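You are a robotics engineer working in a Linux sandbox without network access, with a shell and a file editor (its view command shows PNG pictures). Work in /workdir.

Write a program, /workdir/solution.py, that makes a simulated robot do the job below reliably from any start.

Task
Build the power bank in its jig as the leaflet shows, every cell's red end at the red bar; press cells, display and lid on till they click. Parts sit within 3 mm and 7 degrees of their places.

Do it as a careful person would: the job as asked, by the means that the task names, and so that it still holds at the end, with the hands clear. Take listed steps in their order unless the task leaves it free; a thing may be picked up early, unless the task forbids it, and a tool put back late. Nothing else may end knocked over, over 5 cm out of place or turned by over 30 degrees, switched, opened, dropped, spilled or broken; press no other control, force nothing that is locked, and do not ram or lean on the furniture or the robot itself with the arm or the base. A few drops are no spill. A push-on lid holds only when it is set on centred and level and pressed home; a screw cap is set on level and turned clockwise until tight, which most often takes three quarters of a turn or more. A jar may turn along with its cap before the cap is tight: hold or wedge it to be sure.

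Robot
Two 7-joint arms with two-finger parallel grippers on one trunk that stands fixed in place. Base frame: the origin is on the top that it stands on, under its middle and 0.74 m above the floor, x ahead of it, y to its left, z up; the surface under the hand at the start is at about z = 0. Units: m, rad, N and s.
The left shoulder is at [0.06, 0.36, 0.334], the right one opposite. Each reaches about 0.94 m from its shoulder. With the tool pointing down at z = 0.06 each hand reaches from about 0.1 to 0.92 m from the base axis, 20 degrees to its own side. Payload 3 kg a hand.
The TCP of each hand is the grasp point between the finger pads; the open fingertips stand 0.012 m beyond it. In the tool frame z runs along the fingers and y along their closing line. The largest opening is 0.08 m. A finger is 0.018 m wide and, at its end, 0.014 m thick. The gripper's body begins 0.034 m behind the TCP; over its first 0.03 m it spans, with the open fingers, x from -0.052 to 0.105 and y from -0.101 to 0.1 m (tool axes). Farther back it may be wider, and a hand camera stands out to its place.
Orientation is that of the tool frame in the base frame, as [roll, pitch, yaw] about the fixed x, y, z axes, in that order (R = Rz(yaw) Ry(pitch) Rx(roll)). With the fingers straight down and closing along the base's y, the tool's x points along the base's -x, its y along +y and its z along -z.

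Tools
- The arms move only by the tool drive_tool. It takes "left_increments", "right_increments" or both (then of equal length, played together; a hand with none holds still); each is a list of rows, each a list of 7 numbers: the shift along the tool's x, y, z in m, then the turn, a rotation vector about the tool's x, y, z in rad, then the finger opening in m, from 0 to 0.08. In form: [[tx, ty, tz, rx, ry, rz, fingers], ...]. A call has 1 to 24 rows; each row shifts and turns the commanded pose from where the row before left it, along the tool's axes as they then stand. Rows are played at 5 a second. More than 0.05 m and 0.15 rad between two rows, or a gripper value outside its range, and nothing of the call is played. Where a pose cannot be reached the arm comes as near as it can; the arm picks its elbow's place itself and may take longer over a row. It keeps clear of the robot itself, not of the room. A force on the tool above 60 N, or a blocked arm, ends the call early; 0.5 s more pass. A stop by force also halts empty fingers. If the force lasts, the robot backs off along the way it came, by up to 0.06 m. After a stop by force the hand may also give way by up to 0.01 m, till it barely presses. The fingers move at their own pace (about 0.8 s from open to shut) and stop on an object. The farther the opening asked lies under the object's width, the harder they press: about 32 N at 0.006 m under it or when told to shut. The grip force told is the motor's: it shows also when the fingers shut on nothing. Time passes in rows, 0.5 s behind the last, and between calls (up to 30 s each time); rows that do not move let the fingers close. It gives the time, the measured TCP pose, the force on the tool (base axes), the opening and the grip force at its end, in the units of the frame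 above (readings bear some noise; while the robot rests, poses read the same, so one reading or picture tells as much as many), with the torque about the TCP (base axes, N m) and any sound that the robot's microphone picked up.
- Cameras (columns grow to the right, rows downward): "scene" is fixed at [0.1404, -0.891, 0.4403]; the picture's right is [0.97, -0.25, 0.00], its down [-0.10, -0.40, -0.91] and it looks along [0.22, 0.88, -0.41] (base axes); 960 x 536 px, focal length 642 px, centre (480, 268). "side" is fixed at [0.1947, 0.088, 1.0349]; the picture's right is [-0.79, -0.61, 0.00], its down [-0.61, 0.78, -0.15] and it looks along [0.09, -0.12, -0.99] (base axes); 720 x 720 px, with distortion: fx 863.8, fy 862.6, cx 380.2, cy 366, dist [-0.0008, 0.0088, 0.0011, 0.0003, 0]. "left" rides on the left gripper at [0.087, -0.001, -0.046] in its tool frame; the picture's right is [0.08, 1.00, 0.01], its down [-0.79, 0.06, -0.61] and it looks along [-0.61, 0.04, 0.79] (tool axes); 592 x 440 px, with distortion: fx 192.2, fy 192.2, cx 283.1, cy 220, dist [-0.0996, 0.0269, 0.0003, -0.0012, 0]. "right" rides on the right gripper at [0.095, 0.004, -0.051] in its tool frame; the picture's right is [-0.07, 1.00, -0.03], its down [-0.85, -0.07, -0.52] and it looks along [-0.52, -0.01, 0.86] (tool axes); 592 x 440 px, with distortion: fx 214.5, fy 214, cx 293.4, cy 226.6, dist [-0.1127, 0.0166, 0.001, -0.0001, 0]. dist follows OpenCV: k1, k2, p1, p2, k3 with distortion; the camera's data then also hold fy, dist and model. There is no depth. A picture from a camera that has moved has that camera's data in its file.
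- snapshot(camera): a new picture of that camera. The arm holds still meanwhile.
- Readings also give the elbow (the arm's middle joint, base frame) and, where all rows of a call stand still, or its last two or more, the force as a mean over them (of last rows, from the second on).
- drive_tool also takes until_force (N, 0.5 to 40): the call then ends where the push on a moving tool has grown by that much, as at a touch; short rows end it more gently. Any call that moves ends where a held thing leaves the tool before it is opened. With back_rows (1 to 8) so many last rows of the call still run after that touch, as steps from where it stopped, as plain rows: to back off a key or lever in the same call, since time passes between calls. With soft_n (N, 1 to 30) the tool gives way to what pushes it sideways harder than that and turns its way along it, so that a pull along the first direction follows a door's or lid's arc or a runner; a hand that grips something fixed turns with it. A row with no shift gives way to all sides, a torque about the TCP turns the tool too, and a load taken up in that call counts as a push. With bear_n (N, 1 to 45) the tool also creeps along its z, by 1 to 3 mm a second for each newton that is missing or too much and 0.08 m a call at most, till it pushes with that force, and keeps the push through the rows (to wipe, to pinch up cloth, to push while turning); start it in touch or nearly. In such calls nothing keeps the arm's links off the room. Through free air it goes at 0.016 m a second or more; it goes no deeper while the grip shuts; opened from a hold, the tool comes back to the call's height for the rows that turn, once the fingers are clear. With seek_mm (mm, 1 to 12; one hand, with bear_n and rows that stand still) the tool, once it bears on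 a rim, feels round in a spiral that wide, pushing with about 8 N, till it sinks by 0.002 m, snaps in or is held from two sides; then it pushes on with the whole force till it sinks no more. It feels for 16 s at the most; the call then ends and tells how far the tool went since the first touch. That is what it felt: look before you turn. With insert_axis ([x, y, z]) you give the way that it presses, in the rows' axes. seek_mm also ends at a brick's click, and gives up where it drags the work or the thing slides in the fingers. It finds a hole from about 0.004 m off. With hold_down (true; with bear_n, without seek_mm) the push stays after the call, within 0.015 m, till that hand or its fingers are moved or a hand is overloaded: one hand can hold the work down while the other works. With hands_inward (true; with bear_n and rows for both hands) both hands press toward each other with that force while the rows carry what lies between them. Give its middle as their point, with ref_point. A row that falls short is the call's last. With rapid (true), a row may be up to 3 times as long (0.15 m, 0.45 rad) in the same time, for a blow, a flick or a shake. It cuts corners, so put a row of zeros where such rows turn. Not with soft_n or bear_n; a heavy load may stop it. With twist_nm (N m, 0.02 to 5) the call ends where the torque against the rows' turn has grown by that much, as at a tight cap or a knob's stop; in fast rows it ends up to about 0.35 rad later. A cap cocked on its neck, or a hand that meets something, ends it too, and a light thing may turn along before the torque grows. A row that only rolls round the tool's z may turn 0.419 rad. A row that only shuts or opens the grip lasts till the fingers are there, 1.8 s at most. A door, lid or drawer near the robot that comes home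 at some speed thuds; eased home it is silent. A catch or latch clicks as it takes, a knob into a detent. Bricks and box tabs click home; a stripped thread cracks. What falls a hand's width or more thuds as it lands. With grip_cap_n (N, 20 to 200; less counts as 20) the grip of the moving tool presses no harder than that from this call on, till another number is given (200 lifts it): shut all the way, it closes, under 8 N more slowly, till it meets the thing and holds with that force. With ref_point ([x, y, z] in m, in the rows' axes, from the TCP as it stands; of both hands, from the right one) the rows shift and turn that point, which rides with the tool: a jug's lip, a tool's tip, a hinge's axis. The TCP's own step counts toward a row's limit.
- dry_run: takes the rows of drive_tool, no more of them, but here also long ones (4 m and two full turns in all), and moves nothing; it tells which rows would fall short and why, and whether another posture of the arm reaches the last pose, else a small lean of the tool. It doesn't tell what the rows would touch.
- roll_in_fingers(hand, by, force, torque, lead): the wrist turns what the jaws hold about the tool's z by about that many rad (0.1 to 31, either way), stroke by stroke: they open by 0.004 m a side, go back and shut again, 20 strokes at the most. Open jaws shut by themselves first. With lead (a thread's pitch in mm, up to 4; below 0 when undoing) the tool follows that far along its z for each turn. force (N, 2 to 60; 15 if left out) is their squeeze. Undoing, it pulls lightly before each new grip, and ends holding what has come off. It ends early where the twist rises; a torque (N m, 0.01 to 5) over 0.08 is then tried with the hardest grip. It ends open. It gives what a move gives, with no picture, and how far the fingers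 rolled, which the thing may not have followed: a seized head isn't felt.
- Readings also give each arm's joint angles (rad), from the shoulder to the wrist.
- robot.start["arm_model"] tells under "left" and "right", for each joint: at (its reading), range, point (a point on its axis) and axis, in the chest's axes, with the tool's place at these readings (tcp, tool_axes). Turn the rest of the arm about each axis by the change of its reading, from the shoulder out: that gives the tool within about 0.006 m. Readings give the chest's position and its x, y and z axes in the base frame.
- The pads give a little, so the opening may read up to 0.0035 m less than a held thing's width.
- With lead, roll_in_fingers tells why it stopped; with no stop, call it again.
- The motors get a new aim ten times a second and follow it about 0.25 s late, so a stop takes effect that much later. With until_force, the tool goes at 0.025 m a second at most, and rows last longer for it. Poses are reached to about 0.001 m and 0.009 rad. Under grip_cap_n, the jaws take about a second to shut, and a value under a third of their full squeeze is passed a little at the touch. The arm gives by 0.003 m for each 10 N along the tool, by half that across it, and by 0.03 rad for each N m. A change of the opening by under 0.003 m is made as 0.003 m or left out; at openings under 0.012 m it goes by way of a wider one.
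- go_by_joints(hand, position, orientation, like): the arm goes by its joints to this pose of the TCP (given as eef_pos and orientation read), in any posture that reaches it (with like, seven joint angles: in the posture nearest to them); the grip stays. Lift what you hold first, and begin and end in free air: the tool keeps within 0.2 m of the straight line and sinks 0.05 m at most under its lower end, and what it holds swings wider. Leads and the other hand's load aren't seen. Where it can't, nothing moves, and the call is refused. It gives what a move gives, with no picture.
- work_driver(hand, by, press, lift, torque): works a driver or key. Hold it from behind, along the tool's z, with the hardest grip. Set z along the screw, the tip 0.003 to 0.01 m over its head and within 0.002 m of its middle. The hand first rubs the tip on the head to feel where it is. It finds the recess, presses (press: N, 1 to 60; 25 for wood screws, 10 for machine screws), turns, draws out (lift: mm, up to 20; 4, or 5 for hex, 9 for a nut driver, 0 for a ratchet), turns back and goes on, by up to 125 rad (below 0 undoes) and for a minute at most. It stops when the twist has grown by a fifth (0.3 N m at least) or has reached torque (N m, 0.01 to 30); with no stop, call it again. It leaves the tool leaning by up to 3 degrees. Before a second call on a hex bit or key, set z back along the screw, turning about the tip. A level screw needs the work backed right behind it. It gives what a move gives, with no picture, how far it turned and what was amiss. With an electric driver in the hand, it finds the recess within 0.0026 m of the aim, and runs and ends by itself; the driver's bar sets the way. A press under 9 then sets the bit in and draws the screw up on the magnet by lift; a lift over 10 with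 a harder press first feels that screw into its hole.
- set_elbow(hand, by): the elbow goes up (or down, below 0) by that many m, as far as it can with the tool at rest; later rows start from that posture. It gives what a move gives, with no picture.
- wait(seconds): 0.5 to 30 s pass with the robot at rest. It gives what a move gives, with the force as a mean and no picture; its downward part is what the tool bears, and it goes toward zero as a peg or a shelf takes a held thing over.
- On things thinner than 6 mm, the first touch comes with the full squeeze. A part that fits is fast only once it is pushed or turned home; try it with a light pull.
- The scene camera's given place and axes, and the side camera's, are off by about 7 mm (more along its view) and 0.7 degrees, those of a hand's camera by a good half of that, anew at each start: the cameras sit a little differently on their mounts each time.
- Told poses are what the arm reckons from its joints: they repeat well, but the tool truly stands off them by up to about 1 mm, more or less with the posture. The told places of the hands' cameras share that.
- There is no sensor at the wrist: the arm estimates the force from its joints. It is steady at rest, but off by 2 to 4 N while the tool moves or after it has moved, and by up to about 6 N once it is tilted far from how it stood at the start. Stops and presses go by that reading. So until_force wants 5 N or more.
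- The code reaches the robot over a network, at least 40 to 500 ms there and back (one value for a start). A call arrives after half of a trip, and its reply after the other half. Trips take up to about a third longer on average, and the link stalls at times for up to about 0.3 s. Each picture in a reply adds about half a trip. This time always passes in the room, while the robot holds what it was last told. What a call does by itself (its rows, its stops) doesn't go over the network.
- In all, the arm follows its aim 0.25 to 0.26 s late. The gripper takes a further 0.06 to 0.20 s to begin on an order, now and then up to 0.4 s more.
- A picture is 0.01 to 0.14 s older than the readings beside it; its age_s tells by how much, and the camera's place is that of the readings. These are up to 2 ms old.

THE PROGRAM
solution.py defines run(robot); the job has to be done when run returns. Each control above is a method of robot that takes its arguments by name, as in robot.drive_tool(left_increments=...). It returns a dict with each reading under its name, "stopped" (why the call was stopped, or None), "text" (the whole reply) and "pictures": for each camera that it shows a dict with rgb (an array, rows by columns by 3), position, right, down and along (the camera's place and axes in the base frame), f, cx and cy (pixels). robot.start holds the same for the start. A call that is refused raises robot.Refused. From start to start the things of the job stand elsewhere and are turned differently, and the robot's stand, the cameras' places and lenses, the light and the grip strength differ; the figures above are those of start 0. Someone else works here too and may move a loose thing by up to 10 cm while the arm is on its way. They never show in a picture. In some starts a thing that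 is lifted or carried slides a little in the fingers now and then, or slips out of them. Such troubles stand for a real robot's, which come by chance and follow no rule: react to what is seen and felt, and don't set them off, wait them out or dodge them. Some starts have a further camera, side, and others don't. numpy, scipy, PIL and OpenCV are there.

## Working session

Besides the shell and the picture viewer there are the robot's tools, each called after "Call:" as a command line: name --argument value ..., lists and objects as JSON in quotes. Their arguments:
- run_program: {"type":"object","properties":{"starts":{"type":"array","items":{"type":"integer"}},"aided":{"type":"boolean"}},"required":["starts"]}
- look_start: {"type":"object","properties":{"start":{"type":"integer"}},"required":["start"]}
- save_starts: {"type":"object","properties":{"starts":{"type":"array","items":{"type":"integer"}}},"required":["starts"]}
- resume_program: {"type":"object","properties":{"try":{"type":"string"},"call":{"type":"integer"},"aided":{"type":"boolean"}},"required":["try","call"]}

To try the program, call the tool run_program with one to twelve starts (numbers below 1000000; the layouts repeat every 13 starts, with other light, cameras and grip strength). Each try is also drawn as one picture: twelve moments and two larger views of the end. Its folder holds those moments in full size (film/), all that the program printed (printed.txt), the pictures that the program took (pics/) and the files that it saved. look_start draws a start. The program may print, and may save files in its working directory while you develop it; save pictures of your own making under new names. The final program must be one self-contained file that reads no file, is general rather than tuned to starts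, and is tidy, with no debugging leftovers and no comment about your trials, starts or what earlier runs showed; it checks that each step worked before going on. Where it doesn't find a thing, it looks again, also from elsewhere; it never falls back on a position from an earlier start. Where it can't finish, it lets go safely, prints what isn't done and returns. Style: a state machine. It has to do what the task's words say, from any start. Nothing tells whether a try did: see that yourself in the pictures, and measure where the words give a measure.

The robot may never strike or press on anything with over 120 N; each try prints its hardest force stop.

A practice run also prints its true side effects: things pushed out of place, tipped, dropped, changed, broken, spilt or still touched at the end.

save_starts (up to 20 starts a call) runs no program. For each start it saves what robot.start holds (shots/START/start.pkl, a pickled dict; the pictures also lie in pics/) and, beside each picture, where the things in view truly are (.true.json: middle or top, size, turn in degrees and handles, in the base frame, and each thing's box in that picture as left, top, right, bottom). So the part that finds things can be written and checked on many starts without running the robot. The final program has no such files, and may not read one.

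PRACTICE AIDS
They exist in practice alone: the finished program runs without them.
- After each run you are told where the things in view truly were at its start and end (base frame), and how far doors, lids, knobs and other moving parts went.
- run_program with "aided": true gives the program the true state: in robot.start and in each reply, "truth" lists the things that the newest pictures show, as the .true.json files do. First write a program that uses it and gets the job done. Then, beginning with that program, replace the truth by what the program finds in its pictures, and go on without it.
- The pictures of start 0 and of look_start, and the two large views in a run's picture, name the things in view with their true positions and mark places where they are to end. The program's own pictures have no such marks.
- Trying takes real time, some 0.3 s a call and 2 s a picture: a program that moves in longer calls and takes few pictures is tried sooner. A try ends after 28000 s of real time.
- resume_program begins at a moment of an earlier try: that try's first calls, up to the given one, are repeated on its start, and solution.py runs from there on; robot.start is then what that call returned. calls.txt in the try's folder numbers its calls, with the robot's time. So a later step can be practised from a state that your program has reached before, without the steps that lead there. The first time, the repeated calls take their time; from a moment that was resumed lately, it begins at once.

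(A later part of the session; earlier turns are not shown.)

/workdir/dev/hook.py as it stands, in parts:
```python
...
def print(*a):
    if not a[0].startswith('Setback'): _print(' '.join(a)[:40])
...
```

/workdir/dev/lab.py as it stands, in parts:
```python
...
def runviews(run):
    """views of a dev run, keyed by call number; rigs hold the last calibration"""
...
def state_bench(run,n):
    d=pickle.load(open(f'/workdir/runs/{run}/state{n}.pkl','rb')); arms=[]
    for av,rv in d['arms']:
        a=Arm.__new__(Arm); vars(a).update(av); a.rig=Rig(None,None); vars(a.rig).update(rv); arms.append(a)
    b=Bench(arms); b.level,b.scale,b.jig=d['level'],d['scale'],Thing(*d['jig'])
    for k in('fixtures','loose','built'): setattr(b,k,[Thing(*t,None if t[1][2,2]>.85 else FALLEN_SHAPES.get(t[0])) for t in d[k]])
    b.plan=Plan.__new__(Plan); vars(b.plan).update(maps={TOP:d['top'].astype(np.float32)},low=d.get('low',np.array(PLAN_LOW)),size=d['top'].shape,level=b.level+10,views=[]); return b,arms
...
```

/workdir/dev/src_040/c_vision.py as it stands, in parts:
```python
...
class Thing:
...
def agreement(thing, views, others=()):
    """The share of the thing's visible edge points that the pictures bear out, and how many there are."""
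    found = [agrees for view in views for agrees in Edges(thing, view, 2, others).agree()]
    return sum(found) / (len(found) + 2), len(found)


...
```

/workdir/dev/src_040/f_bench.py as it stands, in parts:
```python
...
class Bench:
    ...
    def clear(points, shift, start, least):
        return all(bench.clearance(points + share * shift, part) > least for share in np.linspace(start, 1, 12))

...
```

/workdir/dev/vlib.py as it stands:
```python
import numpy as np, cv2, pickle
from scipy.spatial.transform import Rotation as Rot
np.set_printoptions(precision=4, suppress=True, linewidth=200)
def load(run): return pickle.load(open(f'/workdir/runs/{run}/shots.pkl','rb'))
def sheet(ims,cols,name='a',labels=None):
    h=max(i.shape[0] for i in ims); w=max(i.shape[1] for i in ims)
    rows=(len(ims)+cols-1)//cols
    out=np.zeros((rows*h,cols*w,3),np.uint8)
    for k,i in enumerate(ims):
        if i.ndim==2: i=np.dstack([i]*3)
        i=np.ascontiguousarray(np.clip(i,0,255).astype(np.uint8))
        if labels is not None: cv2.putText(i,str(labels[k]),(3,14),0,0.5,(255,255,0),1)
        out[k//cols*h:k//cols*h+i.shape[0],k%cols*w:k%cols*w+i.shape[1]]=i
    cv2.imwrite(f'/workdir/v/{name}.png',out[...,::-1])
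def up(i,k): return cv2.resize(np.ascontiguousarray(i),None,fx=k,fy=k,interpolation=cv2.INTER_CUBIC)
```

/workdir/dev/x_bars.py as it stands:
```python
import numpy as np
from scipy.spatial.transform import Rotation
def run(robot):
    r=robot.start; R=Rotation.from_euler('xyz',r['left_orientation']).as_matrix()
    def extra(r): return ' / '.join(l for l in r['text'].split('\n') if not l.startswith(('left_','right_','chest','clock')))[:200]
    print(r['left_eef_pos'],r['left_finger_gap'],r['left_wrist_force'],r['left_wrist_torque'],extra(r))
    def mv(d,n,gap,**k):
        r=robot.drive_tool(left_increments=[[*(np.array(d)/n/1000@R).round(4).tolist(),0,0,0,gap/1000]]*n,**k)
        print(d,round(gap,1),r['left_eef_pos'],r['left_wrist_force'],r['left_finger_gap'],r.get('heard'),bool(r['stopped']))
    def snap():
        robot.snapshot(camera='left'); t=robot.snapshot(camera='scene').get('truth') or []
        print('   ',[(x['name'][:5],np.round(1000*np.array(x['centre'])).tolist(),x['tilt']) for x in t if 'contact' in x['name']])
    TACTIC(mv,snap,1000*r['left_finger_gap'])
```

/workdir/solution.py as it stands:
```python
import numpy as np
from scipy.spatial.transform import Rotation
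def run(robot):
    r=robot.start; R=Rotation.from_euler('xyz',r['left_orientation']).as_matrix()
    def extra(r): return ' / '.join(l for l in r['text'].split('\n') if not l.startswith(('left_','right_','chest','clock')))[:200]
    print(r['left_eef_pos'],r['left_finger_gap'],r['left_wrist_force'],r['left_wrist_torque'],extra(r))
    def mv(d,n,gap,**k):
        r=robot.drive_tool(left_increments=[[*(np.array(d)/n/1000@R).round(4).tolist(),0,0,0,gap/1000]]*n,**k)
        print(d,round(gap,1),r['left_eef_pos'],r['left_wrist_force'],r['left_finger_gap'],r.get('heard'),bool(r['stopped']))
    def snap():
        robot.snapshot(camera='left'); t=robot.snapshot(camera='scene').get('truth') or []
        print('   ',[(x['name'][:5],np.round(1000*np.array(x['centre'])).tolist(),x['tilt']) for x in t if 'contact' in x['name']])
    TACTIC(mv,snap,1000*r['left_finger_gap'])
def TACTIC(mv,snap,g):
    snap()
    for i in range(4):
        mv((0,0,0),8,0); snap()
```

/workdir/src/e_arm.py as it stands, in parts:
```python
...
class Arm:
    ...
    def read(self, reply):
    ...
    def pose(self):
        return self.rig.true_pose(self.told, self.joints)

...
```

View /workdir/v/a.png

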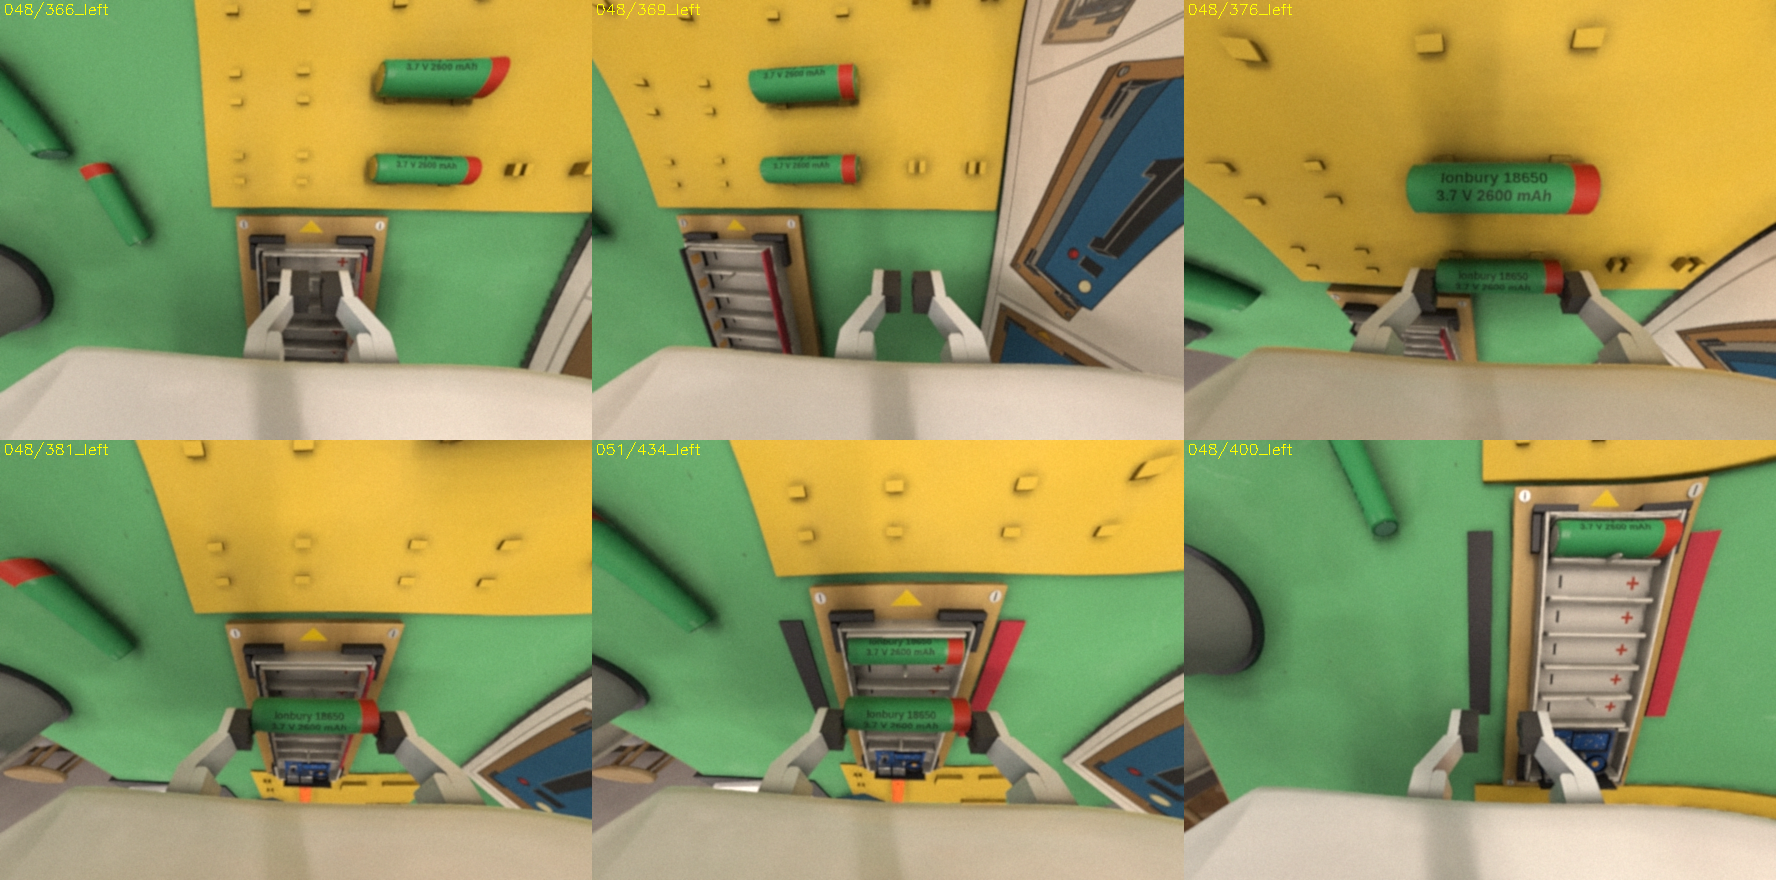

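```bash
cd /workdir; cat dev/x_bars.py > solution.py; cat >> solution.py <<'E'
def TACTIC(mv,snap,g):
    snap(); mv((0,0,0),2,g+4.8); snap(); mv((0,0,6),1,g+4.8); snap(); mv((0,0,16),3,g+4.8); snap(); mv((0,0,0),1,22); snap()
    mv((0,0,-28),14,22,until_force=6); snap()
    for i in range(4): mv((0,0,-2.5),2,22); snap()
    mv((0,0,25),4,22); snap()
E
```

```text
(no output)
```

Call:
resume_program --try "048_start190" --call 345 --aided true

```text
start 190: the program ran to its end; ended at 475 s after 32 calls; force stops 0; side effects: pb cell2 is still touched; picture: runs/052_start190/film.png
truly, at the start (base frame, m): power bank shell middle [0.457, -0.075, 0.008], turned -90.0 degrees; red contact bar middle [0.525, 0.123, 0.009], turned -95.0 degrees; black contact bar middle [0.483, 0.127, 0.009], turned -95.0 degrees; power bank board middle [0.383, -0.238, 0.013], turned -95.0 degrees; port plate middle [0.245, -0.24, 0.011], turned -5.0 degrees; cell strap middle [0.303, -0.279, 0.009], turned -95.0 degrees; lamp reflector middle [0.434, -0.415, 0.001], turned -93.0 degrees; power button middle [0.548, -0.295, 0.003], turned -126.0 degrees; round cell middle [0.457, 0.266, 0.005], turned -131.0 degrees; round cell middle [0.409, 0.134, 0.01], turned -95.0 degrees; round cell middle [0.404, 0.079, 0.01], turned -95.0 degrees; round cell middle [0.337, 0.289, 0.005], turned -75.0 degrees; round cell middle [0.123, 0.15, 0.005], turned 18.0 degrees; round cell middle [0.176, 0.073, 0.005], turned 17.0 degrees; power bank lid middle [0.259, -0.412, 0.014], turned -58.0 degrees; leaflet middle [0.643, 0.011, 0.129], turned -94.0 degrees
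truly, at the end (base frame, m): power bank shell middle [0.322, -0.069, 0.028], turned -95.0 degrees; red contact bar middle [0.424, -0.054, -0.003], turned -86.0 degrees; black contact bar middle [0.147, -0.038, -0.003], turned -98.0 degrees; power bank board middle [0.316, -0.14, 0.022], turned -95.0 degrees; port plate middle [0.315, -0.164, 0.017], turned -95.0 degrees; cell strap middle [0.303, -0.279, 0.009], turned -95.0 degrees; lamp reflector middle [0.434, -0.415, 0.001], turned -93.0 degrees; power button middle [0.548, -0.295, 0.003], turned -126.0 degrees; round cell middle [0.457, 0.266, 0.005], turned -131.0 degrees; round cell middle [0.416, 0.133, 0.01], turned -96.0 degrees; round cell middle [0.329, 0.014, 0.038], turned -95.0 degrees; round cell middle [0.337, 0.289, 0.005], turned -75.0 degrees; round cell middle [0.123, 0.15, 0.005], turned 18.0 degrees; round cell middle [0.176, 0.073, 0.005], turned 17.0 degrees; power bank lid middle [0.259, -0.412, 0.014], turned -58.0 degrees; parts mat middle [0.408, 0.134, 0.001], turned -95.0 degrees
[0.3298, 0.0137, 0.0365] 0.0678 [0.2, 0.1, 4.1] [-0.04, 0.11, 0.01] left joints allow a turn about the tool's z of: [3.665, -3.665]
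    [('red c', [360.0, -47.0, 15.0], 0), ('black', [289.0, -41.0, 15.0], 1)]
(0, 0, 0) 72.6 [0.3297, 0.0138, 0.0341] [1.1, 0.4, 0.9] 0.0734 None False
    [('red c', [360.0, -48.0, 15.0], 4), ('black', [289.0, -42.0, 15.0], 4)]
(0, 0, 6) 72.6 [0.3294, 0.014, 0.04] [-1.3, -0.1, -1.8] 0.0734 None False
    [('red c', [360.0, -48.0, 22.0], 4), ('black', [288.0, -42.0, 22.0], 4)]
(0, 0, 16) 72.6 [0.3292, 0.0143, 0.0566] [-0.5, 0.9, -2.3] 0.0734 None False
    [('red c', [360.0, -47.0, 37.0], 4), ('black', [288.0, -41.0, 37.0], 4)]
(0, 0, 0) 22 [0.3295, 0.0143, 0.0562] [-0.3, 1.0, -2.1] 0.0715 None False
    [('red c', [360.0, -47.0, 37.0], 5), ('black', [288.0, -41.0, 36.0], 5)]
(0, 0, -28) 22 [0.3295, 0.0139, 0.0374] [1.0, 0.2, 0.4] 0.0675 None True
    [('red c', [424.0, -54.0, -3.0], 90), ('black', [147.0, -38.0, -3.0], 90)]
(0, 0, -2.5) 22 [0.3297, 0.0138, 0.0368] [-0.3, 0.0, 2.6] 0.0675 None False
    [('red c', [424.0, -54.0, -3.0], 90), ('black', [147.0, -38.0, -3.0], 90)]
(0, 0, -2.5) 22 [0.33, 0.0137, 0.0363] [-0.5, 0.9, 7.9] 0.0675 None False
    [('red c', [424.0, -54.0, -3.0], 90), ('black', [147.0, -38.0, -3.0], 90)]
(0, 0, -2.5) 22 [0.3299, 0.0138, 0.0324] [0.5, -0.7, 4.9] 0.0675 None False
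    [('red c', [424.0, -54.0, -3.0], 90), ('black', [147.0, -38.0, -3.0], 90)]
(0, 0, -2.5) 22 [0.3299, 0.0136, 0.0314] [-1.2, 1.7, 9.7] 0.0675 None False
    [('red c', [424.0, -54.0, -3.0], 90), ('black', [147.0, -38.0, -3.0], 90)]
(0, 0, 25) 22 [0.3297, 0.0143, 0.0524] [-0.6, -0.3, -2.2] 0.0675 None False
    [('red c', [424.0, -54.0, -3.0], 90), ('black', [147.0, -38.0, -3.0], 90)]
```

```bash
cd /workdir; cp dev/final_048.py solution.py; cp -r src dev/src_048; ls -la runs/*/views.pkl 2>/dev/null | awk '{print $5,$9}' | tail -40; cat dev/t108.py; cat dev/lab.py; cat dev/ed.py
```

```text
34560548 runs/013_start4/views.pkl
30335066 runs/013_start5/views.pkl
38722519 runs/017_start15/views.pkl
26193956 runs/018_start30/views.pkl
22046715 runs/018_start38/views.pkl
20886535 runs/019_start49/views.pkl
31826977 runs/020_start52/views.pkl
18731462 runs/020_start54/views.pkl
20891641 runs/020_start55/views.pkl
18693858 runs/020_start57/views.pkl
24216402 runs/020_start60/views.pkl
31040046 runs/020_start62/views.pkl
30291907 runs/020_start63/views.pkl
8388340 runs/026_start93/views.pkl
21985946 runs/027_start89/views.pkl
30025979 runs/028_start89/views.pkl
19345882 runs/030_start99/views.pkl
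29987815 runs/031_start113/views.pkl
4423194 runs/034_start145/views.pkl
10831593 runs/035_start134/views.pkl
10310394 runs/035_start135/views.pkl
11083568 runs/035_start136/views.pkl
11170509 runs/035_start137/views.pkl
10923091 runs/035_start138/views.pkl
10955599 runs/035_start139/views.pkl
11957033 runs/035_start144/views.pkl
9943512 runs/035_start146/views.pkl
10245506 runs/035_start147/views.pkl
10190260 runs/035_start148/views.pkl
11321982 runs/035_start157/views.pkl
60291639 runs/036_start144/views.pkl
59032751 runs/037_start134/views.pkl
53288252 runs/037_start135/views.pkl
56545943 runs/037_start136/views.pkl
57372630 runs/037_start137/views.pkl
64068219 runs/037_start138/views.pkl
86147069 runs/037_start139/views.pkl
48023959 runs/037_start146/views.pkl
47635912 runs/037_start147/views.pkl
24206428 runs/039_start158/views.pkl
exec(open('lab.py').read())
import json
V,rigs=picviews('041_start170')
def pv(n):
    f=glob.glob(f'/workdir/runs/041_start170/pics/{n}_*.json')[0]; p=json.load(open(f)); p['rgb']=cv2.imread(f[:-4]+'png')[...,::-1].copy(); h=f.split('_')[-1][:-5]
    return View(p,rigs[h],next(v for v in V if v.rig is rigs[h]).joints,22)
j=Job.__new__(Job); j.bench=Bench([]); j.bench.level=-5.5
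for ns in((745,749,754),(1063,1066,1086),(1323,1326,1345),(1722,1725),(1120,1123,1126),(2075,2078,2082)):
    W=[pv(n) for n in ns]; t=Thing('reflector',pose((78,-225,-5.3)),1.04)
    a=j.sight(t,W[:2],4); print(ns,a,t.middle,[tuple(np.round(agreement(t,[v]),2).tolist()) for v in W],end=' ')
    b=j.sight(t,W,1); print(b,t.middle,[tuple(np.round(agreement(t,[v]),2).tolist()) for v in W])
import glob, pickle, sys, time, os
from vlib import sheet, up, load
for _f in sorted(glob.glob('/workdir/src/*.py')): exec(compile(open(_f).read(),_f,'exec'))
np.set_printoptions(precision=2, suppress=True, linewidth=200)
def mkviews(S,model):
    rigs={h:Rig(model[h],pose((0,0,334))) for h in ('left','right')}
    V=[]
    for s in S:
        v=View(s,rigs[s['hand']],s['q'],1000*s['gap']); v.rig.camera=inverse(pose(1000*np.array(s['p']),Rotation.from_euler('xyz',s['rpy']).as_rotvec()))@v.told; v.correct(); v.tag=s['tag']; v.truth=s.get('truth'); V.append(v)
    return V,rigs
def overlay(t,v,others=(),n=400,reach=2,pad=8):
    e=Edges(t,v,reach,others)
    if not e.count: return np.zeros((n,n,3),np.uint8)
    uv=v.project(t.place(e.point))[0]; c=(uv.min(0)+uv.max(0))/2; r=np.ptp(uv,axis=0).max()/2+pad; k=n/(2*r)
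    im=cv2.warpAffine(v.raw,np.array([[k,0,n/2-k*c[0]],[0,k,n/2-k*c[1]]]),(n,n),flags=cv2.INTER_CUBIC)
    im=np.clip(im*(230/max(np.percentile(im,99.5),1)),0,255).astype(np.uint8)
    for p,ok in zip(uv,e.agree()): cv2.circle(im,tuple(np.round(16*((p-c)*k+n/2)).astype(int)),20,(0,255,255) if ok else (255,0,255),-1,cv2.LINE_AA,4)
    return im
def show(T): return np.r_[T[:3,3],Rotation.from_matrix(T[:3,:3]).as_euler('xyz',degrees=True)]
def flat(x,y,z,yaw): return pose((x,y,z),(0,0,np.radians(yaw)))
KIND={'power bank shell':'shell','red contact bar':'red bar','black contact bar':'black bar','power bank board':'board','port plate':'port plate','cell strap':'strap','lamp reflector':'reflector','power button':'button','round cell':'cell','charge display':'display','power bank lid':'lid'}
def truth_things(truth):
    sc=[t for t in truth if t['name'] in('power bank shell','power bank lid')][0]['size'][0]*1000/186.8; out=[]
    for t in truth:
        if t['name'] in KIND:
            th=Thing(KIND[t['name']],flat(*(1000*np.array(t['centre'])),t['yaw']),sc); th.pose[:3,3]-=th.middle-th.pose[:3,3]; th.tilt=t['tilt']; out.append(th)
    return out
def surveyed(run):
    S=load(run); V,rigs=mkviews(S,S[0]['arm_model'])
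    for r in rigs.values(): balance_colours(r,V)
    f=f'/workdir/runs/{run}/cal.pkl'
    if not os.path.exists(f):
        P=calibrate_by_landmarks(V,list(rigs.values())); pickle.dump((P,[r.error for r in rigs.values()]),open(f,'wb'))
    P,E=pickle.load(open(f,'rb'))
    for r,e in zip(rigs.values(),E): r.error=e
    for v in V: v.correct()
    return V,rigs,P,truth_things(max((v.truth for v in V),key=lambda tr:sum(t['name'] in KIND for t in tr)))
LAY=[0,1,2,3,5,6,7,8,9,10,11,12]
def runviews(run):
    """views of a dev run, keyed by call number; rigs hold the last calibration"""
    d=glob.glob(f'/workdir/runs/{run}*')[0]; R=pickle.load(open(d+'/rigs.pkl','rb')); rigs={h:Rig(*R[h]) for h in R}; S=[]
    with open(d+'/views.pkl','rb') as f:
        while True:
            try: S.append(pickle.load(f))
            except Exception: break
    for s in S: r=rigs[s['hand']]; r.error,r.camera,r.balance=s['rig']
    class L(dict):
        def __missing__(self,n):
            s=self.S[n]; p=dict(s['pic']); p['rgb']=cv2.imdecode(p['png'],1); v=self[n]=View(p,rigs[s['hand']],s['q'],s['gap']); v.s=s; v.n=n; v.raw=p['rgb']
            v.things=[Thing(*t) for t in s['things']]; v.part=s['part'] and next((t for t in v.things if t.kind==s['part'][0] and np.allclose(t.pose,s['part'][1])),Thing(*s['part']))
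            return v
    V=L(); V.S={s['n']:s for s in S}
    for r in rigs.values():
        b=r.balance; own=[V[s['n']] for s in [s for s in S if rigs[s['hand']] is r][:15]]
        if own: balance_colours(r,own)
    return V,rigs
class FakeRobot:
    def __init__(s,k): s.start=pickle.load(open(f'/workdir/shots/{k}/start.pkl','rb'))
def offline_bench(k):
    arms=[Arm(FakeRobot(k),n) for n in('right','left')]; b=Bench(arms); f=f'/workdir/runs/005_start{k}/bench.pkl'
    if not os.path.exists(f):
        V,rigs,P,T=surveyed(f'005_start{k}'); plan=Plan(V,6); b.find_fixtures(plan); b.find_jig(plan); calibrate_by_edges([b.jig],V,list(rigs.values())); b.measure(); b.find_parts(plan)
        t=lambda t:(t.kind,t.pose,t.scale); pickle.dump((t(b.jig),[t(x) for x in b.fixtures],[t(x) for x in b.loose]),open(f,'wb'))
    j,F,L=pickle.load(open(f,'rb')); b.jig=Thing(*j); b.measure(); b.fixtures=[Thing(*x) for x in F]; b.loose=[Thing(*x) for x in L]
    for x in b.loose: x.pose=levelled(x)
    return b,arms
def crop(v,p,mm,n=420,pts=()):
    p=np.array(p,float); c=v.project(p)[0]; r=v.focus[0]*mm/np.linalg.norm(v.eye-p); kk=n/(2*r)
    im=cv2.warpAffine(v.raw,np.array([[kk,0,n/2-kk*c[0]],[0,kk,n/2-kk*c[1]]]),(n,n),flags=cv2.INTER_CUBIC)
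    im=np.clip(im*(240/max(1,np.percentile(im,99))),0,255).astype(np.uint8)
    for q in pts: cv2.circle(im,tuple(np.round((v.project(q)[0]-c)*kk+n/2).astype(int)),1,(255,0,0),-1)
    return im
def moved(run,a=0,b=1e9,least=3):
    V,_=runviews(run); last={}
    for n,s in V.S.items():
        for x in s['truth'] or []:
            c=np.array(x['centre'])*1000; L=last.setdefault(x['name'],[])
            if not any(np.linalg.norm(c-o)<least for o in (L if 'cell' in x['name'] and 'strap' not in x['name'] or 'mat' in x['name'] else L[-1:])):
                L.append(c)
                if a<=n<=b and (x['name'] in KIND or 'mat' in x['name'] or 'jig' in x['name']): print(n,s['state'],x['name'],c.astype(int),x['tilt'],x['yaw'])
def raws(run,ns,cols=3,k=1):
    V,_=runviews(run); sheet([cv2.resize(V[n].raw,None,fx=k,fy=k,interpolation=cv2.INTER_AREA) for n in ns],cols,labels=ns)
def survey_views(run):
    V,rigs=runviews(run); ns=[n for n,s in V.S.items() if s['state']=='survey']; S=V.S[max(ns)]
    late=next(s for n,s in V.S.items() if n>max(ns)); jig=Thing(*late['things'][0]); level=jig.pose[2,3]-8*jig.scale
    T=[]
    for n in ns[:30]:
        for x in V.S[n]['truth'] or []:
            c=1000*np.array(x['centre'])
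            if x['name'] in KIND and not any(k==KIND[x['name']] and np.linalg.norm(c-o)<12 for k,o,_ in T): T.append((KIND[x['name']],c,x['yaw']))
    return [V[n] for n in ns[:30]],jig,level,T
def planim(p,im=None):
    im=np.clip(p.rgb*1.3,0,255) if im is None else np.dstack([im*255]*3)
    return im.astype(np.uint8)[::-1,::-1]
def state_bench(run,n):
    d=pickle.load(open(f'/workdir/runs/{run}/state{n}.pkl','rb')); arms=[]
    for av,rv in d['arms']:
        a=Arm.__new__(Arm); vars(a).update(av); a.rig=Rig(None,None); vars(a.rig).update(rv); arms.append(a)
    b=Bench(arms); b.level,b.scale,b.jig=d['level'],d['scale'],Thing(*d['jig'])
    for k in('fixtures','loose','built'): setattr(b,k,[Thing(*t,None if t[1][2,2]>.85 else FALLEN_SHAPES.get(t[0])) for t in d[k]])
    b.plan=Plan.__new__(Plan); vars(b.plan).update(maps={TOP:d['top'].astype(np.float32)},low=d.get('low',np.array(PLAN_LOW)),size=d['top'].shape,level=b.level+10,views=[]); return b,arms
def face(v,t,o,u,w,k=8):
    """picture rectified on a face of a thing: origin o, half spans u, w (part axes)"""
    u,w=np.array(u,float),np.array(w,float); a,b=(np.linspace(-1,1,int(2*k*np.linalg.norm(x))+1) for x in(u,w))
    P=t.place(np.array(o,float)+a[None,:,None]*u-b[:,None,None]*w); im=v.colours(v.project(P)[0])
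    return np.clip(im*240/np.percentile(im,99),0,255).astype(np.uint8)
def picviews(run,like='037_start138',count=30):
    """survey views of a final-build run (joints borrowed from a dev run)"""
    import json
    d=glob.glob(f'/workdir/runs/{like}*')[0]; R=pickle.load(open(d+'/rigs.pkl','rb')); rigs={h:Rig(*R[h]) for h in R}; S=[]
    with open(d+'/views.pkl','rb') as f:
        for _ in range(42): S.append(pickle.load(f))
    fs=sorted(glob.glob(glob.glob(f'/workdir/runs/{run}*')[0]+'/pics/*_[lr]*.json'),key=lambda f:int(f.split('/')[-1].split('_')[0]))[2:]
    V=[]
    for k,f in enumerate(fs[:count]):
        p=json.load(open(f)); p['rgb']=cv2.imread(f[:-4]+'png')[...,::-1].copy(); h=f.split('_')[-1][:-5]; s=S[k] if k<42 and S[k]['hand']==h else next(s for s in S if s['hand']==h)
        rigs[h].camera=s['rig'][1]; v=View(p,rigs[h],s['q'],80); v.raw=p['rgb']; v.n=int(f.split('/')[-1].split('_')[0]); V.append(v)
    for r in rigs.values(): balance_colours(r,V[:30])
    calibrate_by_landmarks(V[:30],list(rigs.values()))
    return V,rigs
import re
def sub(f,a,b):
    f='/workdir/'+f; s=open(f).read(); assert s.count(a)==1,(f,a,s.count(a)); open(f,'w').write(s.replace(a,b))
def between(f,a,b,new):
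    """replace from marker a up to (not including) marker b"""
    f='/workdir/'+f; s=open(f).read(); assert s.count(a)==1,(f,a,s.count(a)); i=s.index(a); j=s.index(b,i+1) if b else len(s); open(f,'w').write(s[:i]+new+s[j:])
A,B,C,D,E,F,G='src/a_head.py src/b_shapes.py src/c_vision.py src/d_find.py src/e_arm.py src/f_bench.py src/g_job.py'.split(); H='dev/hook.py'
```

```bash
cd /workdir; sed -n 1,330p src/c_vision.py
```

```text
# ----------------------------------------------------------------------- cameras and edge fitting

MOUNT_DOUBT = np.r_[6.0, 6.0, 9.0, 0.015, 0.015, 0.015, np.full(7, 0.0007)]  # shift, turn, joint zeros
READING_DOUBT = np.r_[np.full(3, 0.06), np.full(3, 0.0002)]
EDGE_DOUBT = 0.6    # px
GAMMA = 1.6         # blur spreads light evenly, not pixel values
FAINT = 0.07        # weakest contrast that counts as an edge


def finger_boxes(gap):
    """Boxes that fill the two fingers, in tool axes."""
    pieces = ((9, 0, 15.2, -6.5, 12), (9, 6, 20, -14, -6.5), (9, 11, 26, -24, -14), (11, 11, 26.5, -36, -24))
    return np.array([np.sort([(-x, side * (gap / 2 + near), top), (x, side * (gap / 2 + far), end)], axis=0)
                     for x, near, far, top, end in pieces for side in (1, -1)])


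PALM_BOX = np.array([[(-30.0, -104, -110), (30, 104, -32)]])


def crossed(points, eye, boxes):
    """Which of the lines of sight from the points to the eye pass through one of the boxes."""
    way = eye - points
    way = np.where(np.abs(way) < 1e-6, 1e-6, way)[:, None]
    a, b = (boxes[:, 0] - points[:, None]) / way, (boxes[:, 1] - points[:, None]) / way
    enters, leaves = np.minimum(a, b).max(-1), np.maximum(a, b).min(-1)
    return ((enters < leaves) & (leaves > 0) & (enters < 1)).any(1)


class Rig:
    """An arm's joints and hand camera, with the measured errors of the camera's mount and the joints' zeros."""

    def __init__(self, model, chest):
        self.model, self.chest = model, chest
        self.camera = np.eye(4)     # in tool axes
        self.error = np.zeros(13)
        self.balance = np.ones(3, np.float32)
        self.green = np.zeros(3, np.float32)    # weights that tell how much greener than the bench top a colour is

    def chain(self, joints):
        """The joints' axes, points on them, and the pose of the last link."""
        T, axes, points = self.chest, [], []
        for axis, point, turn in zip(self.model["axis"], self.model["point"], np.subtract(joints, self.model["at"])):
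            axis, point = unit(np.array(axis)), 1000 * np.array(point)
            axes.append(T[:3, :3] @ axis)
            points.append(carry(T, point))
            T = T @ pose(point, axis * turn) @ pose(-point)
        return np.array(axes), np.array(points), T

    def joint_effect(self, joints, at):
        """How a pose at this place shifts and turns with each joint."""
        axes, points, _ = self.chain(joints)
        return np.c_[np.cross(axes, at - points), axes].T

    def true_pose(self, told, joints):
        return nudged(told, self.joint_effect(joints, told[:3, 3]) @ self.error[6:])


class View:
    """A picture from a hand camera."""

    def __init__(self, picture, rig, joints, gap):
        self.rig, self.joints, self.gap = rig, joints, gap
        self.rgb = cv2.GaussianBlur(np.ascontiguousarray(picture["rgb"], np.uint8), (5, 5), 0.6)
        self.focus = np.array([picture["f"], picture.get("fy", picture["f"])])
        self.centre = np.array([picture["cx"], picture["cy"]]) - 0.5
        self.lens = np.array(picture.get("dist", np.zeros(5)), float)
        self.size = np.array(self.rgb.shape[1::-1])
        axes = Rotation.from_matrix(np.c_[picture["right"], picture["down"], picture["along"]])
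        self.told = pose(1000 * np.array(picture["position"]), axes.as_rotvec())
        self.effect = np.c_[np.kron(np.eye(2), self.told[:3, :3]), rig.joint_effect(joints, self.told[:3, 3])]
        self.correct()

    def correct(self):
        self.pose = nudged(self.told, self.effect @ self.rig.error)
        self.eye = self.pose[:3, 3]
        self.tool = self.rig.true_pose(self.told @ inverse(self.rig.camera), self.joints)

    def project(self, points):
        """Pixels of the points, and which of them lie in the picture."""
        local = (points - self.eye) @ self.pose[:3, :3]
        x, y = np.clip(np.moveaxis(local[..., :2] / np.maximum(local[..., 2:], 1), -1, 0), -4, 4)
        k1, k2, p1, p2, k3 = self.lens
        r = x * x + y * y
        bulge = 1 + r * (k1 + r * (k2 + r * k3))
        pixels = np.stack([x * bulge + 2 * p1 * x * y + p2 * (r + 2 * x * x),
                           y * bulge + 2 * p2 * x * y + p1 * (r + 2 * y * y)], -1) * self.focus + self.centre
        unfolded = (r < 4) & (1 + r * (3 * k1 + r * (5 * k2 + r * 7 * k3)) > 0.3)
        return pixels, (local[..., 2] > 20) & unfolded & ((pixels > 4) & (pixels < self.size - 5)).all(-1)

    def rays(self, pixels):
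        """Lines of sight through the pixels, in the camera's axes."""
        matrix = np.array([[self.focus[0], 0, self.centre[0]], [0, self.focus[1], self.centre[1]], [0, 0, 1]])
        flat = cv2.undistortPointsIter(np.array(pixels, float).reshape(-1, 1, 2), matrix, self.lens,
                                       None, None, (3, 40, 1e-6)).reshape(-1, 2)
        return unit(np.c_[flat, np.ones(len(flat))])

    def colours(self, pixels):
        seen = cv2.remap(self.rgb, pixels.astype(np.float32), None, cv2.INTER_CUBIC, borderMode=cv2.BORDER_REPLICATE)
        return seen * self.rig.balance

    def behind_gripper(self, points, margin=1.5):
        to_tool = inverse(self.tool)
        boxes = np.r_[finger_boxes(self.gap), PALM_BOX] + margin * np.array([[-1], [1]])
        return crossed(carry(to_tool, points), carry(to_tool, self.eye), boxes)

    def covered(self, grid):
        """The same for a fine grid of places."""
        coarse = grid[::4, ::4]
        hidden = self.behind_gripper(coarse.reshape(-1, 3), 4).reshape(coarse.shape[:2])
        return np.kron(hidden, np.ones((4, 4), bool))[:grid.shape[0], :grid.shape[1]]


class Thing:
    def __init__(self, kind, at, scale, shape=None, identity=None):
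        self.kind, self.pose, self.scale = kind, at, scale
        self.shape = shape or SHAPES[kind]
        self.identity = identity or object()    # shared by the same thing at other poses

    def place(self, points):
        return carry(self.pose, self.scale * np.asarray(points, float))

    def local(self, points):
        return carry(inverse(self.pose), points) / self.scale

    @property
    def middle(self):
        return self.place(self.shape.middle)

    @property
    def upright(self):
        return self.pose[2, 2] > 0.85

    @property
    def leans(self):
        return np.abs(self.pose[2, :3]).max() < 0.999

    @property
    def fallen(self):
        return self.shape in FALLEN_SHAPES.values()

    @property
    def radius(self):
        return self.scale * np.linalg.norm(self.shape.size) / 2

    def corners(self, margin=0):
        return self.place(np.where(CORNERS, self.shape.high + margin, self.shape.low - margin))

    def at(self, other_pose):
        return Thing(self.kind, other_pose, self.scale, self.shape, self.identity)

    def besides(self, things):
        return [thing for thing in things if thing.identity is not self.identity]

    def turned(self, turn):
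        """The thing turned about its middle, in its own axes."""
        middle = self.scale * self.shape.middle
        return self.at(self.pose @ pose(middle, turn) @ pose(-middle))

    def distances(self, points):
        """How far each point lies outside the thing; below 0 inside it."""
        low, high = self.shape.solids.transpose(1, 2, 0)[..., None]
        local = np.ascontiguousarray(self.local(points).T)[:, None]
        beyond = np.maximum(low - local, local - high, order="C")
        return self.scale * (np.sqrt((np.maximum(beyond, 0) ** 2).sum(0)) + np.minimum(beyond.max(0), 0)).min(0)

    def hides(self, points, eye, margin):
        return crossed(self.local(points), self.local(eye), self.shape.solids + margin * np.array([[-1], [1]]))


def tints(rgb, rig):
    """How white, black, red, blue, green and yellow the colours are."""
    r, g, b = np.moveaxis(rgb, -1, 0)
    darkest, lightest = np.minimum(np.minimum(r, g), b), np.maximum(np.maximum(r, g), b)
    return np.stack([darkest, -lightest, r - 1.25 * g, 1.5 * (b - g), rgb @ rig.green, r - b])


@functools.lru_cache(48)
def tinted(view, colour, blur):
    image = tints(view.rgb * view.rig.balance, view.rig)[colour].astype(np.int16)
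    return cv2.GaussianBlur(image, (0, 0), blur) if blur else image


def edges_in_view(thing, view, others):
    """The thing's edge points that nothing hides, their colours, their pixels and the way out across each."""
    point, tangent, out, colour = thing.shape.seen_from(thing.local(view.eye))
    placed = thing.place(point)
    pixel, shows = view.project(placed)
    across = unit(view.project(thing.place(point + 0.1 * tangent))[0] - pixel)[:, ::-1] * (1, -1)
    across *= np.where(dot(across, view.project(thing.place(point + 0.1 * out))[0] - pixel) < 0, -1, 1)[:, None]
    if shows.any():
        shows &= ~view.behind_gripper(placed) & ~thing.hides(placed, view.eye, -0.35)
        for other in thing.besides(others):
            if np.linalg.norm(other.middle - thing.middle) < other.radius + thing.radius + 60:
                shows &= ~other.hides(placed, view.eye, 0.3)
    return point[shows], colour[shows], pixel[shows], across[shows]


class Edges:
    """A thing's edge points as a picture shows them, each looked for within reach px of where it should be."""

    def __init__(self, thing, view, reach, others=()):
        self.thing, self.view = thing, view
        self.point, self.colour, pixel, across = edges_in_view(thing, view, others)
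        self.count, self.contrast, self.plane = len(pixel), np.zeros(0), np.zeros((0, 3))
        if self.count:
            along = across[:, ::-1] * (-1, 1)
            offset = self.search(pixel, along, across, reach + 2 * thing.shape.glints)
            pixel = pixel + (offset - thing.shape.glints * np.median(offset).clip(-1.5, 3))[:, None] * across
            plane = np.cross(view.rays(pixel), view.rays(pixel + along))
            self.plane = plane / (dot(plane, view.rays(pixel + across)) + 1e-12)[:, None]

    def search(self, pixel, along, across, reach):
        """Offsets of the edges: the face's colour picks each one, and the step in colour there pins it down."""
        offsets = np.arange(-round(2 * reach) - 6, round(2 * reach) + 7) / 2
        line = pixel[:, None] + offsets[:, None] * across[:, None]
        rgb = sum(self.view.colours(line + aside * along[:, None]) for aside in (-0.7, 0, 0.7)) / 3
        each = np.arange(self.count)
        tint = tints(rgb, self.view.rig)[self.colour, each]
        drop = (tint[:, :-6] + tint[:, 1:-5] - tint[:, 5:-1] - tint[:, 6:])[:, 3:-3] / 2
        best = np.argmax(drop * np.exp(-0.5 * (offsets[6:-6] / reach) ** 2), 1) + 6
        inside, outside = rgb[each, best - 3], rgb[each, best + 3]
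        self.contrast = drop[each, best - 6] / (np.maximum(inside, outside).max(-1) + 25)
        rgb = np.maximum(rgb, 0) ** GAMMA
        change = rgb[each, best - 3] - rgb[each, best + 3]
        change = change + 2 * change.mean(-1, keepdims=True)
        slope = np.pad(dot(rgb[:, :-2] - rgb[:, 2:], change[:, None]), ((0, 0), (1, 1)))
        best = best + np.argmax(slope[each[:, None], best[:, None] + np.arange(-2, 3)], 1) - 2
        before, peak, after = (slope[each, best + k] for k in (-1, 0, 1))
        self.contrast[(before > peak) | (after > peak)] = 0
        return offsets[best] + np.clip(0.25 * (after - before) / np.maximum(2 * peak - before - after, 1e-6), -0.5, 0.5)

    def errors(self):
        """For each point: how many px it lies off its edge, how that grows with its place, and the place."""
        placed = self.thing.place(self.point)
        sight = placed - self.view.eye
        distance = np.linalg.norm(sight, axis=1, keepdims=True)
        gradient = self.plane @ self.view.pose[:3, :3].T / distance
        return dot(gradient, sight), gradient, placed

    def weights(self, error, tolerance):
        trust = np.clip((self.contrast - FAINT / 2) / (3 * FAINT), 0, 1)
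        return trust / (1 + (error / tolerance) ** 2) ** 2 / EDGE_DOUBT ** 2

    def agree(self, tolerance=0.8):
        return (np.abs(self.errors()[0]) < tolerance) & (self.contrast > FAINT)


def sensitivity(gradient, placed, pivot):
    return np.c_[gradient, np.cross(placed - pivot, gradient)]


def stiffness(shift, turn, axes=np.eye(3)):
    """How firmly a pose is believed, from the doubt in its shifts along and turns about the given axes."""
    frame = np.kron(np.eye(2), axes)
    return frame @ np.diag(1 / np.r_[shift, turn] ** 2.0) @ frame.T


def agreement(thing, views, others=()):
    """The share of the thing's visible edge points that the pictures bear out, and how many there are."""
    found = [agrees for view in views for agrees in Edges(thing, view, 2, others).agree()]
    return sum(found) / (len(found) + 2), len(found)


def slide(thing, views, steps, others=(), blur=0):
    """Nudges the thing by that one of the steps at which its edges show best. Coarse steps want blurred pictures."""
    total = np.zeros(len(steps))
    for view in views:
        found = edges_in_view(thing, view, others)
        point, colour, pixel, across = (column[::1 + len(column) // 70 if blur else 1] for column in found)
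        placed = thing.place(point)
        moves = [np.broadcast_to(way, placed.shape) for way in (X, Y, Z)]
        moves += [np.cross(way, placed - thing.pose[:3, 3]) for way in (X, Y, Z)]
        effect = np.stack([view.project(placed + 0.01 * move)[0] - pixel for move in moves], 1) / 0.01
        at = np.float32(pixel[:, None]) + np.float32(steps) @ np.float32(effect)
        for own in np.unique(colour):
            inside, outside = (cv2.remap(tinted(view, own, blur), at[colour == own] + np.float32(side * across[colour == own, None]),
                                         None, cv2.INTER_LINEAR, borderMode=cv2.BORDER_REPLICATE) for side in (-1, 1 + 1.5 * blur))
            total += np.tanh((inside - outside) / np.float32(40)).sum(0)
    thing.pose = nudged(thing.pose, steps[np.argmax(total - 1e-3 * np.abs(steps).sum(1))])


def shake(thing, views, others=()):
    """Brings a thing from a rough guess, which may be tilted wrongly too, near to its edges."""
    dice, size = np.random.default_rng(0), thing.shape.size
    levers = np.maximum(np.sqrt(size @ size - size ** 2) / 2, 25)
    for spread, blur in ((7, 2), (5, 2), (3.5, 2), (2.5, 1), (1.5, 1), (1, 1)):
        jolts = spread * dice.normal(size=(1200, 6)) * np.linspace(0, 1.2, 1200)[:, None] ** 0.3
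        turn = jolts[:, 3:] / levers @ thing.pose[:3, :3].T
        shift = jolts[:, :3] * (0.6, 0.6, 1) + np.cross(turn, thing.pose[:3, 3] - thing.middle)
        slide(thing, views, np.c_[shift, turn], others, blur)


def slide_lengthwise(thing, views, others=()):
    """Long edges and the shell's bays fit at many places along a thing; it lies where the fewest of them overhang."""
    size = thing.shape.size
    steps = np.outer(sorted(range(-10, 11), key=abs), size == size.max()) * thing.scale * PITCH / 8
    for _ in range(3 if size.max() > 55 else 0):
        shares, counts = np.transpose([agreement(thing.at(thing.pose @ pose(step)), views, others) for step in steps])
        best = np.argmax((shares - 0.2 - 0.025 * steps.any(1)) * counts)
        thing.pose = thing.pose @ pose(steps[best])
        if best < len(steps) - 6:
            break


def lattice(*spans):
    """Every combination of evenly spread values; each span is (largest value, count to each side)."""
    return np.array(list(itertools.product(*(np.linspace(-most, most, 2 * count + 1) for most, count in spans))))


def fit(thing, views, belief, expected=None, others=(), reaches=(5, 3, 1.5, 1.5)):
    """Moves the thing till its edges lie on the pictures'. Returns how firmly they hold it there."""
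    expected = thing.pose if expected is None else expected
    for reach in reaches:
        found = [Edges(thing, view, reach, others) for view in views]
        for tolerance in (reach, 0.6 * reach, 0.4 * reach):
            firmness, pull = belief.copy(), belief @ difference(thing.pose, expected)
            for edges in found:
                error, gradient, placed = edges.errors()
                rows = sensitivity(gradient, placed, thing.pose[:3, 3])
                weighted = rows.T * edges.weights(error, tolerance) / max(1, reach / 1.5) ** 2 / (1 + edges.count / 60)
                firmness += weighted @ rows
                pull += weighted @ error
            thing.pose = nudged(thing.pose, -np.linalg.solve(firmness, pull))
    return firmness


def calibrate_by_edges(things, views, rigs, reaches=(3, 2, 1.5, 1.5)):
    """Refines the rigs' errors, the things' poses and their common scale together. The first thing lies level."""
```

```bash
cd /workdir/dev; cat > t110.py <<'E'
exec(open('lab.py').read())
import collections
P=collections.defaultdict(list); Ab=collections.defaultdict(list)
for run in sorted(glob.glob('/workdir/runs/03[67]_*/views.pkl')):
    run=run.split('/')[-2]; V,rigs=runviews(run); ns=list(V.S)
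    states=sorted((int(f.split('state')[-1][:-4]) for f in glob.glob(f'/workdir/runs/{run}/state*.pkl')))
    prev=0
    for n in states:
        b,_=state_bench(run,n)
        if len(b.built)==prev: continue
        prev=len(b.built); W=[V[m] for m in [m for m in ns if m<=n][-2:]]
        for i,t in enumerate(b.built[:-1]): P[t.kind].append((*agreement(t,W,b.parts),prev-1,run[-3:],agreement(t,W)[1]))
        for st in STEPS[prev:]:
            base=next((t for t in b.built if t.kind==st.base),None)
            if base: t=Thing(st.kind,base.pose@pose(b.scale*np.array(st.at)),b.scale); Ab[st.kind].append((*agreement(t,W,b.parts),prev-1,run[-3:],agreement(t,W)[1]))
        V.clear()
pickle.dump((dict(P),dict(Ab)),open('t110.pkl','wb'))
for k in P:
    a=np.array([x[:3] for x in P[k]]); print(k,'present: by step (min share / median count)',' '.join(f'{int(s)}:{a[a[:,2]==s,0].min():.2f}/{np.median(a[a[:,2]==s,1]):.0f}' for s in np.unique(a[:,2])))
    if Ab[k]: a=np.array([x[:3] for x in Ab[k]]); print('    absent (max):',' '.join(f'{int(s)}:{a[a[:,2]==s,0].max():.2f}/{np.median(a[a[:,2]==s,1]):.0f}' for s in np.unique(a[:,2])))
E
time python t110.py
```

```text
shell present: by step (min share / median count) 1:0.84/440 2:0.81/370 3:0.75/323 4:0.65/343 5:0.83/347 6:0.80/318 7:0.76/287 8:0.71/239 9:0.64/190 10:0.56/177 11:0.42/175 12:0.55/171 13:0.47/152 14:0.63/157 15:0.00/0
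red bar present: by step (min share / median count) 2:0.71/94 3:0.22/81 4:0.38/106 5:0.05/92 6:0.37/96 7:0.41/104 8:0.42/92 9:0.05/95 10:0.32/99 11:0.03/98 12:0.32/94 13:0.58/92 14:0.19/85 15:0.00/0
    absent (max): 0:0.03/117
black bar present: by step (min share / median count) 3:0.72/81 4:0.23/109 5:0.42/93 6:0.05/97 7:0.46/101 8:0.26/93 9:0.38/91 10:0.18/97 11:0.15/96 12:0.01/89 13:0.04/97 14:0.12/94 15:0.00/0
    absent (max): 0:0.36/117 1:0.14/103
board present: by step (min share / median count) 4:0.63/268 5:0.52/112 6:0.54/154 7:0.61/205 8:0.67/220 9:0.70/243 10:0.42/258 11:0.54/213 12:0.61/246 13:0.66/214 14:0.51/183 15:0.00/0
    absent (max): 0:0.03/256 1:0.05/236 2:0.06/220
port plate present: by step (min share / median count) 5:0.00/22 6:0.18/29 7:0.13/37 8:0.00/49 9:0.00/57 10:0.13/76 11:0.00/41 12:0.17/76 13:0.05/76 14:0.08/75 15:0.00/0
    absent (max): 0:0.12/78 1:0.17/60 2:0.12/51 3:0.29/76
cell present: by step (min share / median count) 6:0.38/106 7:0.36/106 8:0.30/106 9:0.00/106 10:0.00/112 11:0.05/99 12:0.00/96 13:0.00/91 14:0.00/92 15:0.00/0
    absent (max): 0:0.24/113 1:0.39/112 2:0.38/110 3:0.49/108 4:0.32/110 5:0.41/112 6:0.38/111 7:0.39/112 8:0.40/111 9:0.42/111
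strap present: by step (min share / median count) 12:0.14/214 13:0.07/175 14:0.07/185 15:0.00/0
    absent (max): 0:0.00/220 1:0.07/222 2:0.08/214 3:0.08/181 4:0.00/193 5:0.02/220 6:0.06/220 7:0.04/220 8:0.07/214 9:0.05/210 10:0.05/214
display present: by step (min share / median count) 13:0.32/112 14:0.20/112 15:0.00/0
    absent (max): 3:0.17/112 4:0.26/112 5:0.17/89 6:0.15/105 7:0.27/112 8:0.47/112 9:0.40/112 10:0.33/112 11:0.37/112
reflector present: by step (min share / median count) 14:0.46/88 15:0.00/0
    absent (max): 3:0.16/88 4:0.14/88 5:0.11/44 6:0.07/44 7:0.13/59 8:0.16/69 9:0.19/88 10:0.23/88 11:0.12/72 12:0.21/88
button present: by step (min share / median count) 15:0.23/28
    absent (max): 3:0.10/88 4:0.13/88 5:0.09/64 6:0.10/83 7:0.15/89 8:0.10/89 9:0.11/88 10:0.06/88 11:0.12/90 12:0.13/88 13:0.12/87
real	0m18.356s
user	0m17.392s
sys	0m0.537s
```

```bash
cd /workdir; grep -n "SURE" src/*.py | head -3; sed -n '/^def likeness/,/^def [a-z_]*(/p' src/d_find.py src/c_vision.py; sed -n '/^def evidence/,/^def [a-z_]*(/p' src/d_find.py
```

```text
src/d_find.py:6:SURE = 0.45     # the agreement at which a thing counts as seen
src/f_bench.py:141:                    self.loose += [thing] * int(self.credit(thing, plan.views) > SURE)
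src/f_bench.py:151:            if self.credit(thing, views) > SURE:
def likeness(thing, views, others=()):
    """From -1 to 1: how well the colours at the thing's marks bear out which way round it is."""
    marks, votes = thing.shape.marks, []
    points = thing.place(marks[:, :3])
    for view in views if len(marks) else ():
        pixels, shows = view.project(points)
        shows &= (dot(marks[:, 3:6], unit(thing.local(view.eye) - marks[:, :3])) > 0.3) & ~view.behind_gripper(points)
        for other in thing.besides(others) if shows.any() else ():
            shows &= ~other.hides(points, view.eye, 0.3)
        maps = colour_maps(view.colours(pixels[None]))
        votes += [marks[i, 7] * (2 * maps[marks[i, 6]][0, i] - 1) for i in np.flatnonzero(shows)]
    return sum(votes) / (len(votes) + 1)


def nearest_views(views, at, count=8):
def evidence(thing, views, others=()):
    """The length of edge that the thing explains in a picture, beyond what chance would."""
    share, count = agreement(thing, views, others)
    return (share - 0.35 + 0.3 * min(likeness(thing, views, others), 0)) * count * thing.shape.usual_spacing / max(len(views), 1)


def right_way_round(thing, views, others=(), tilt=1e-4):
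```

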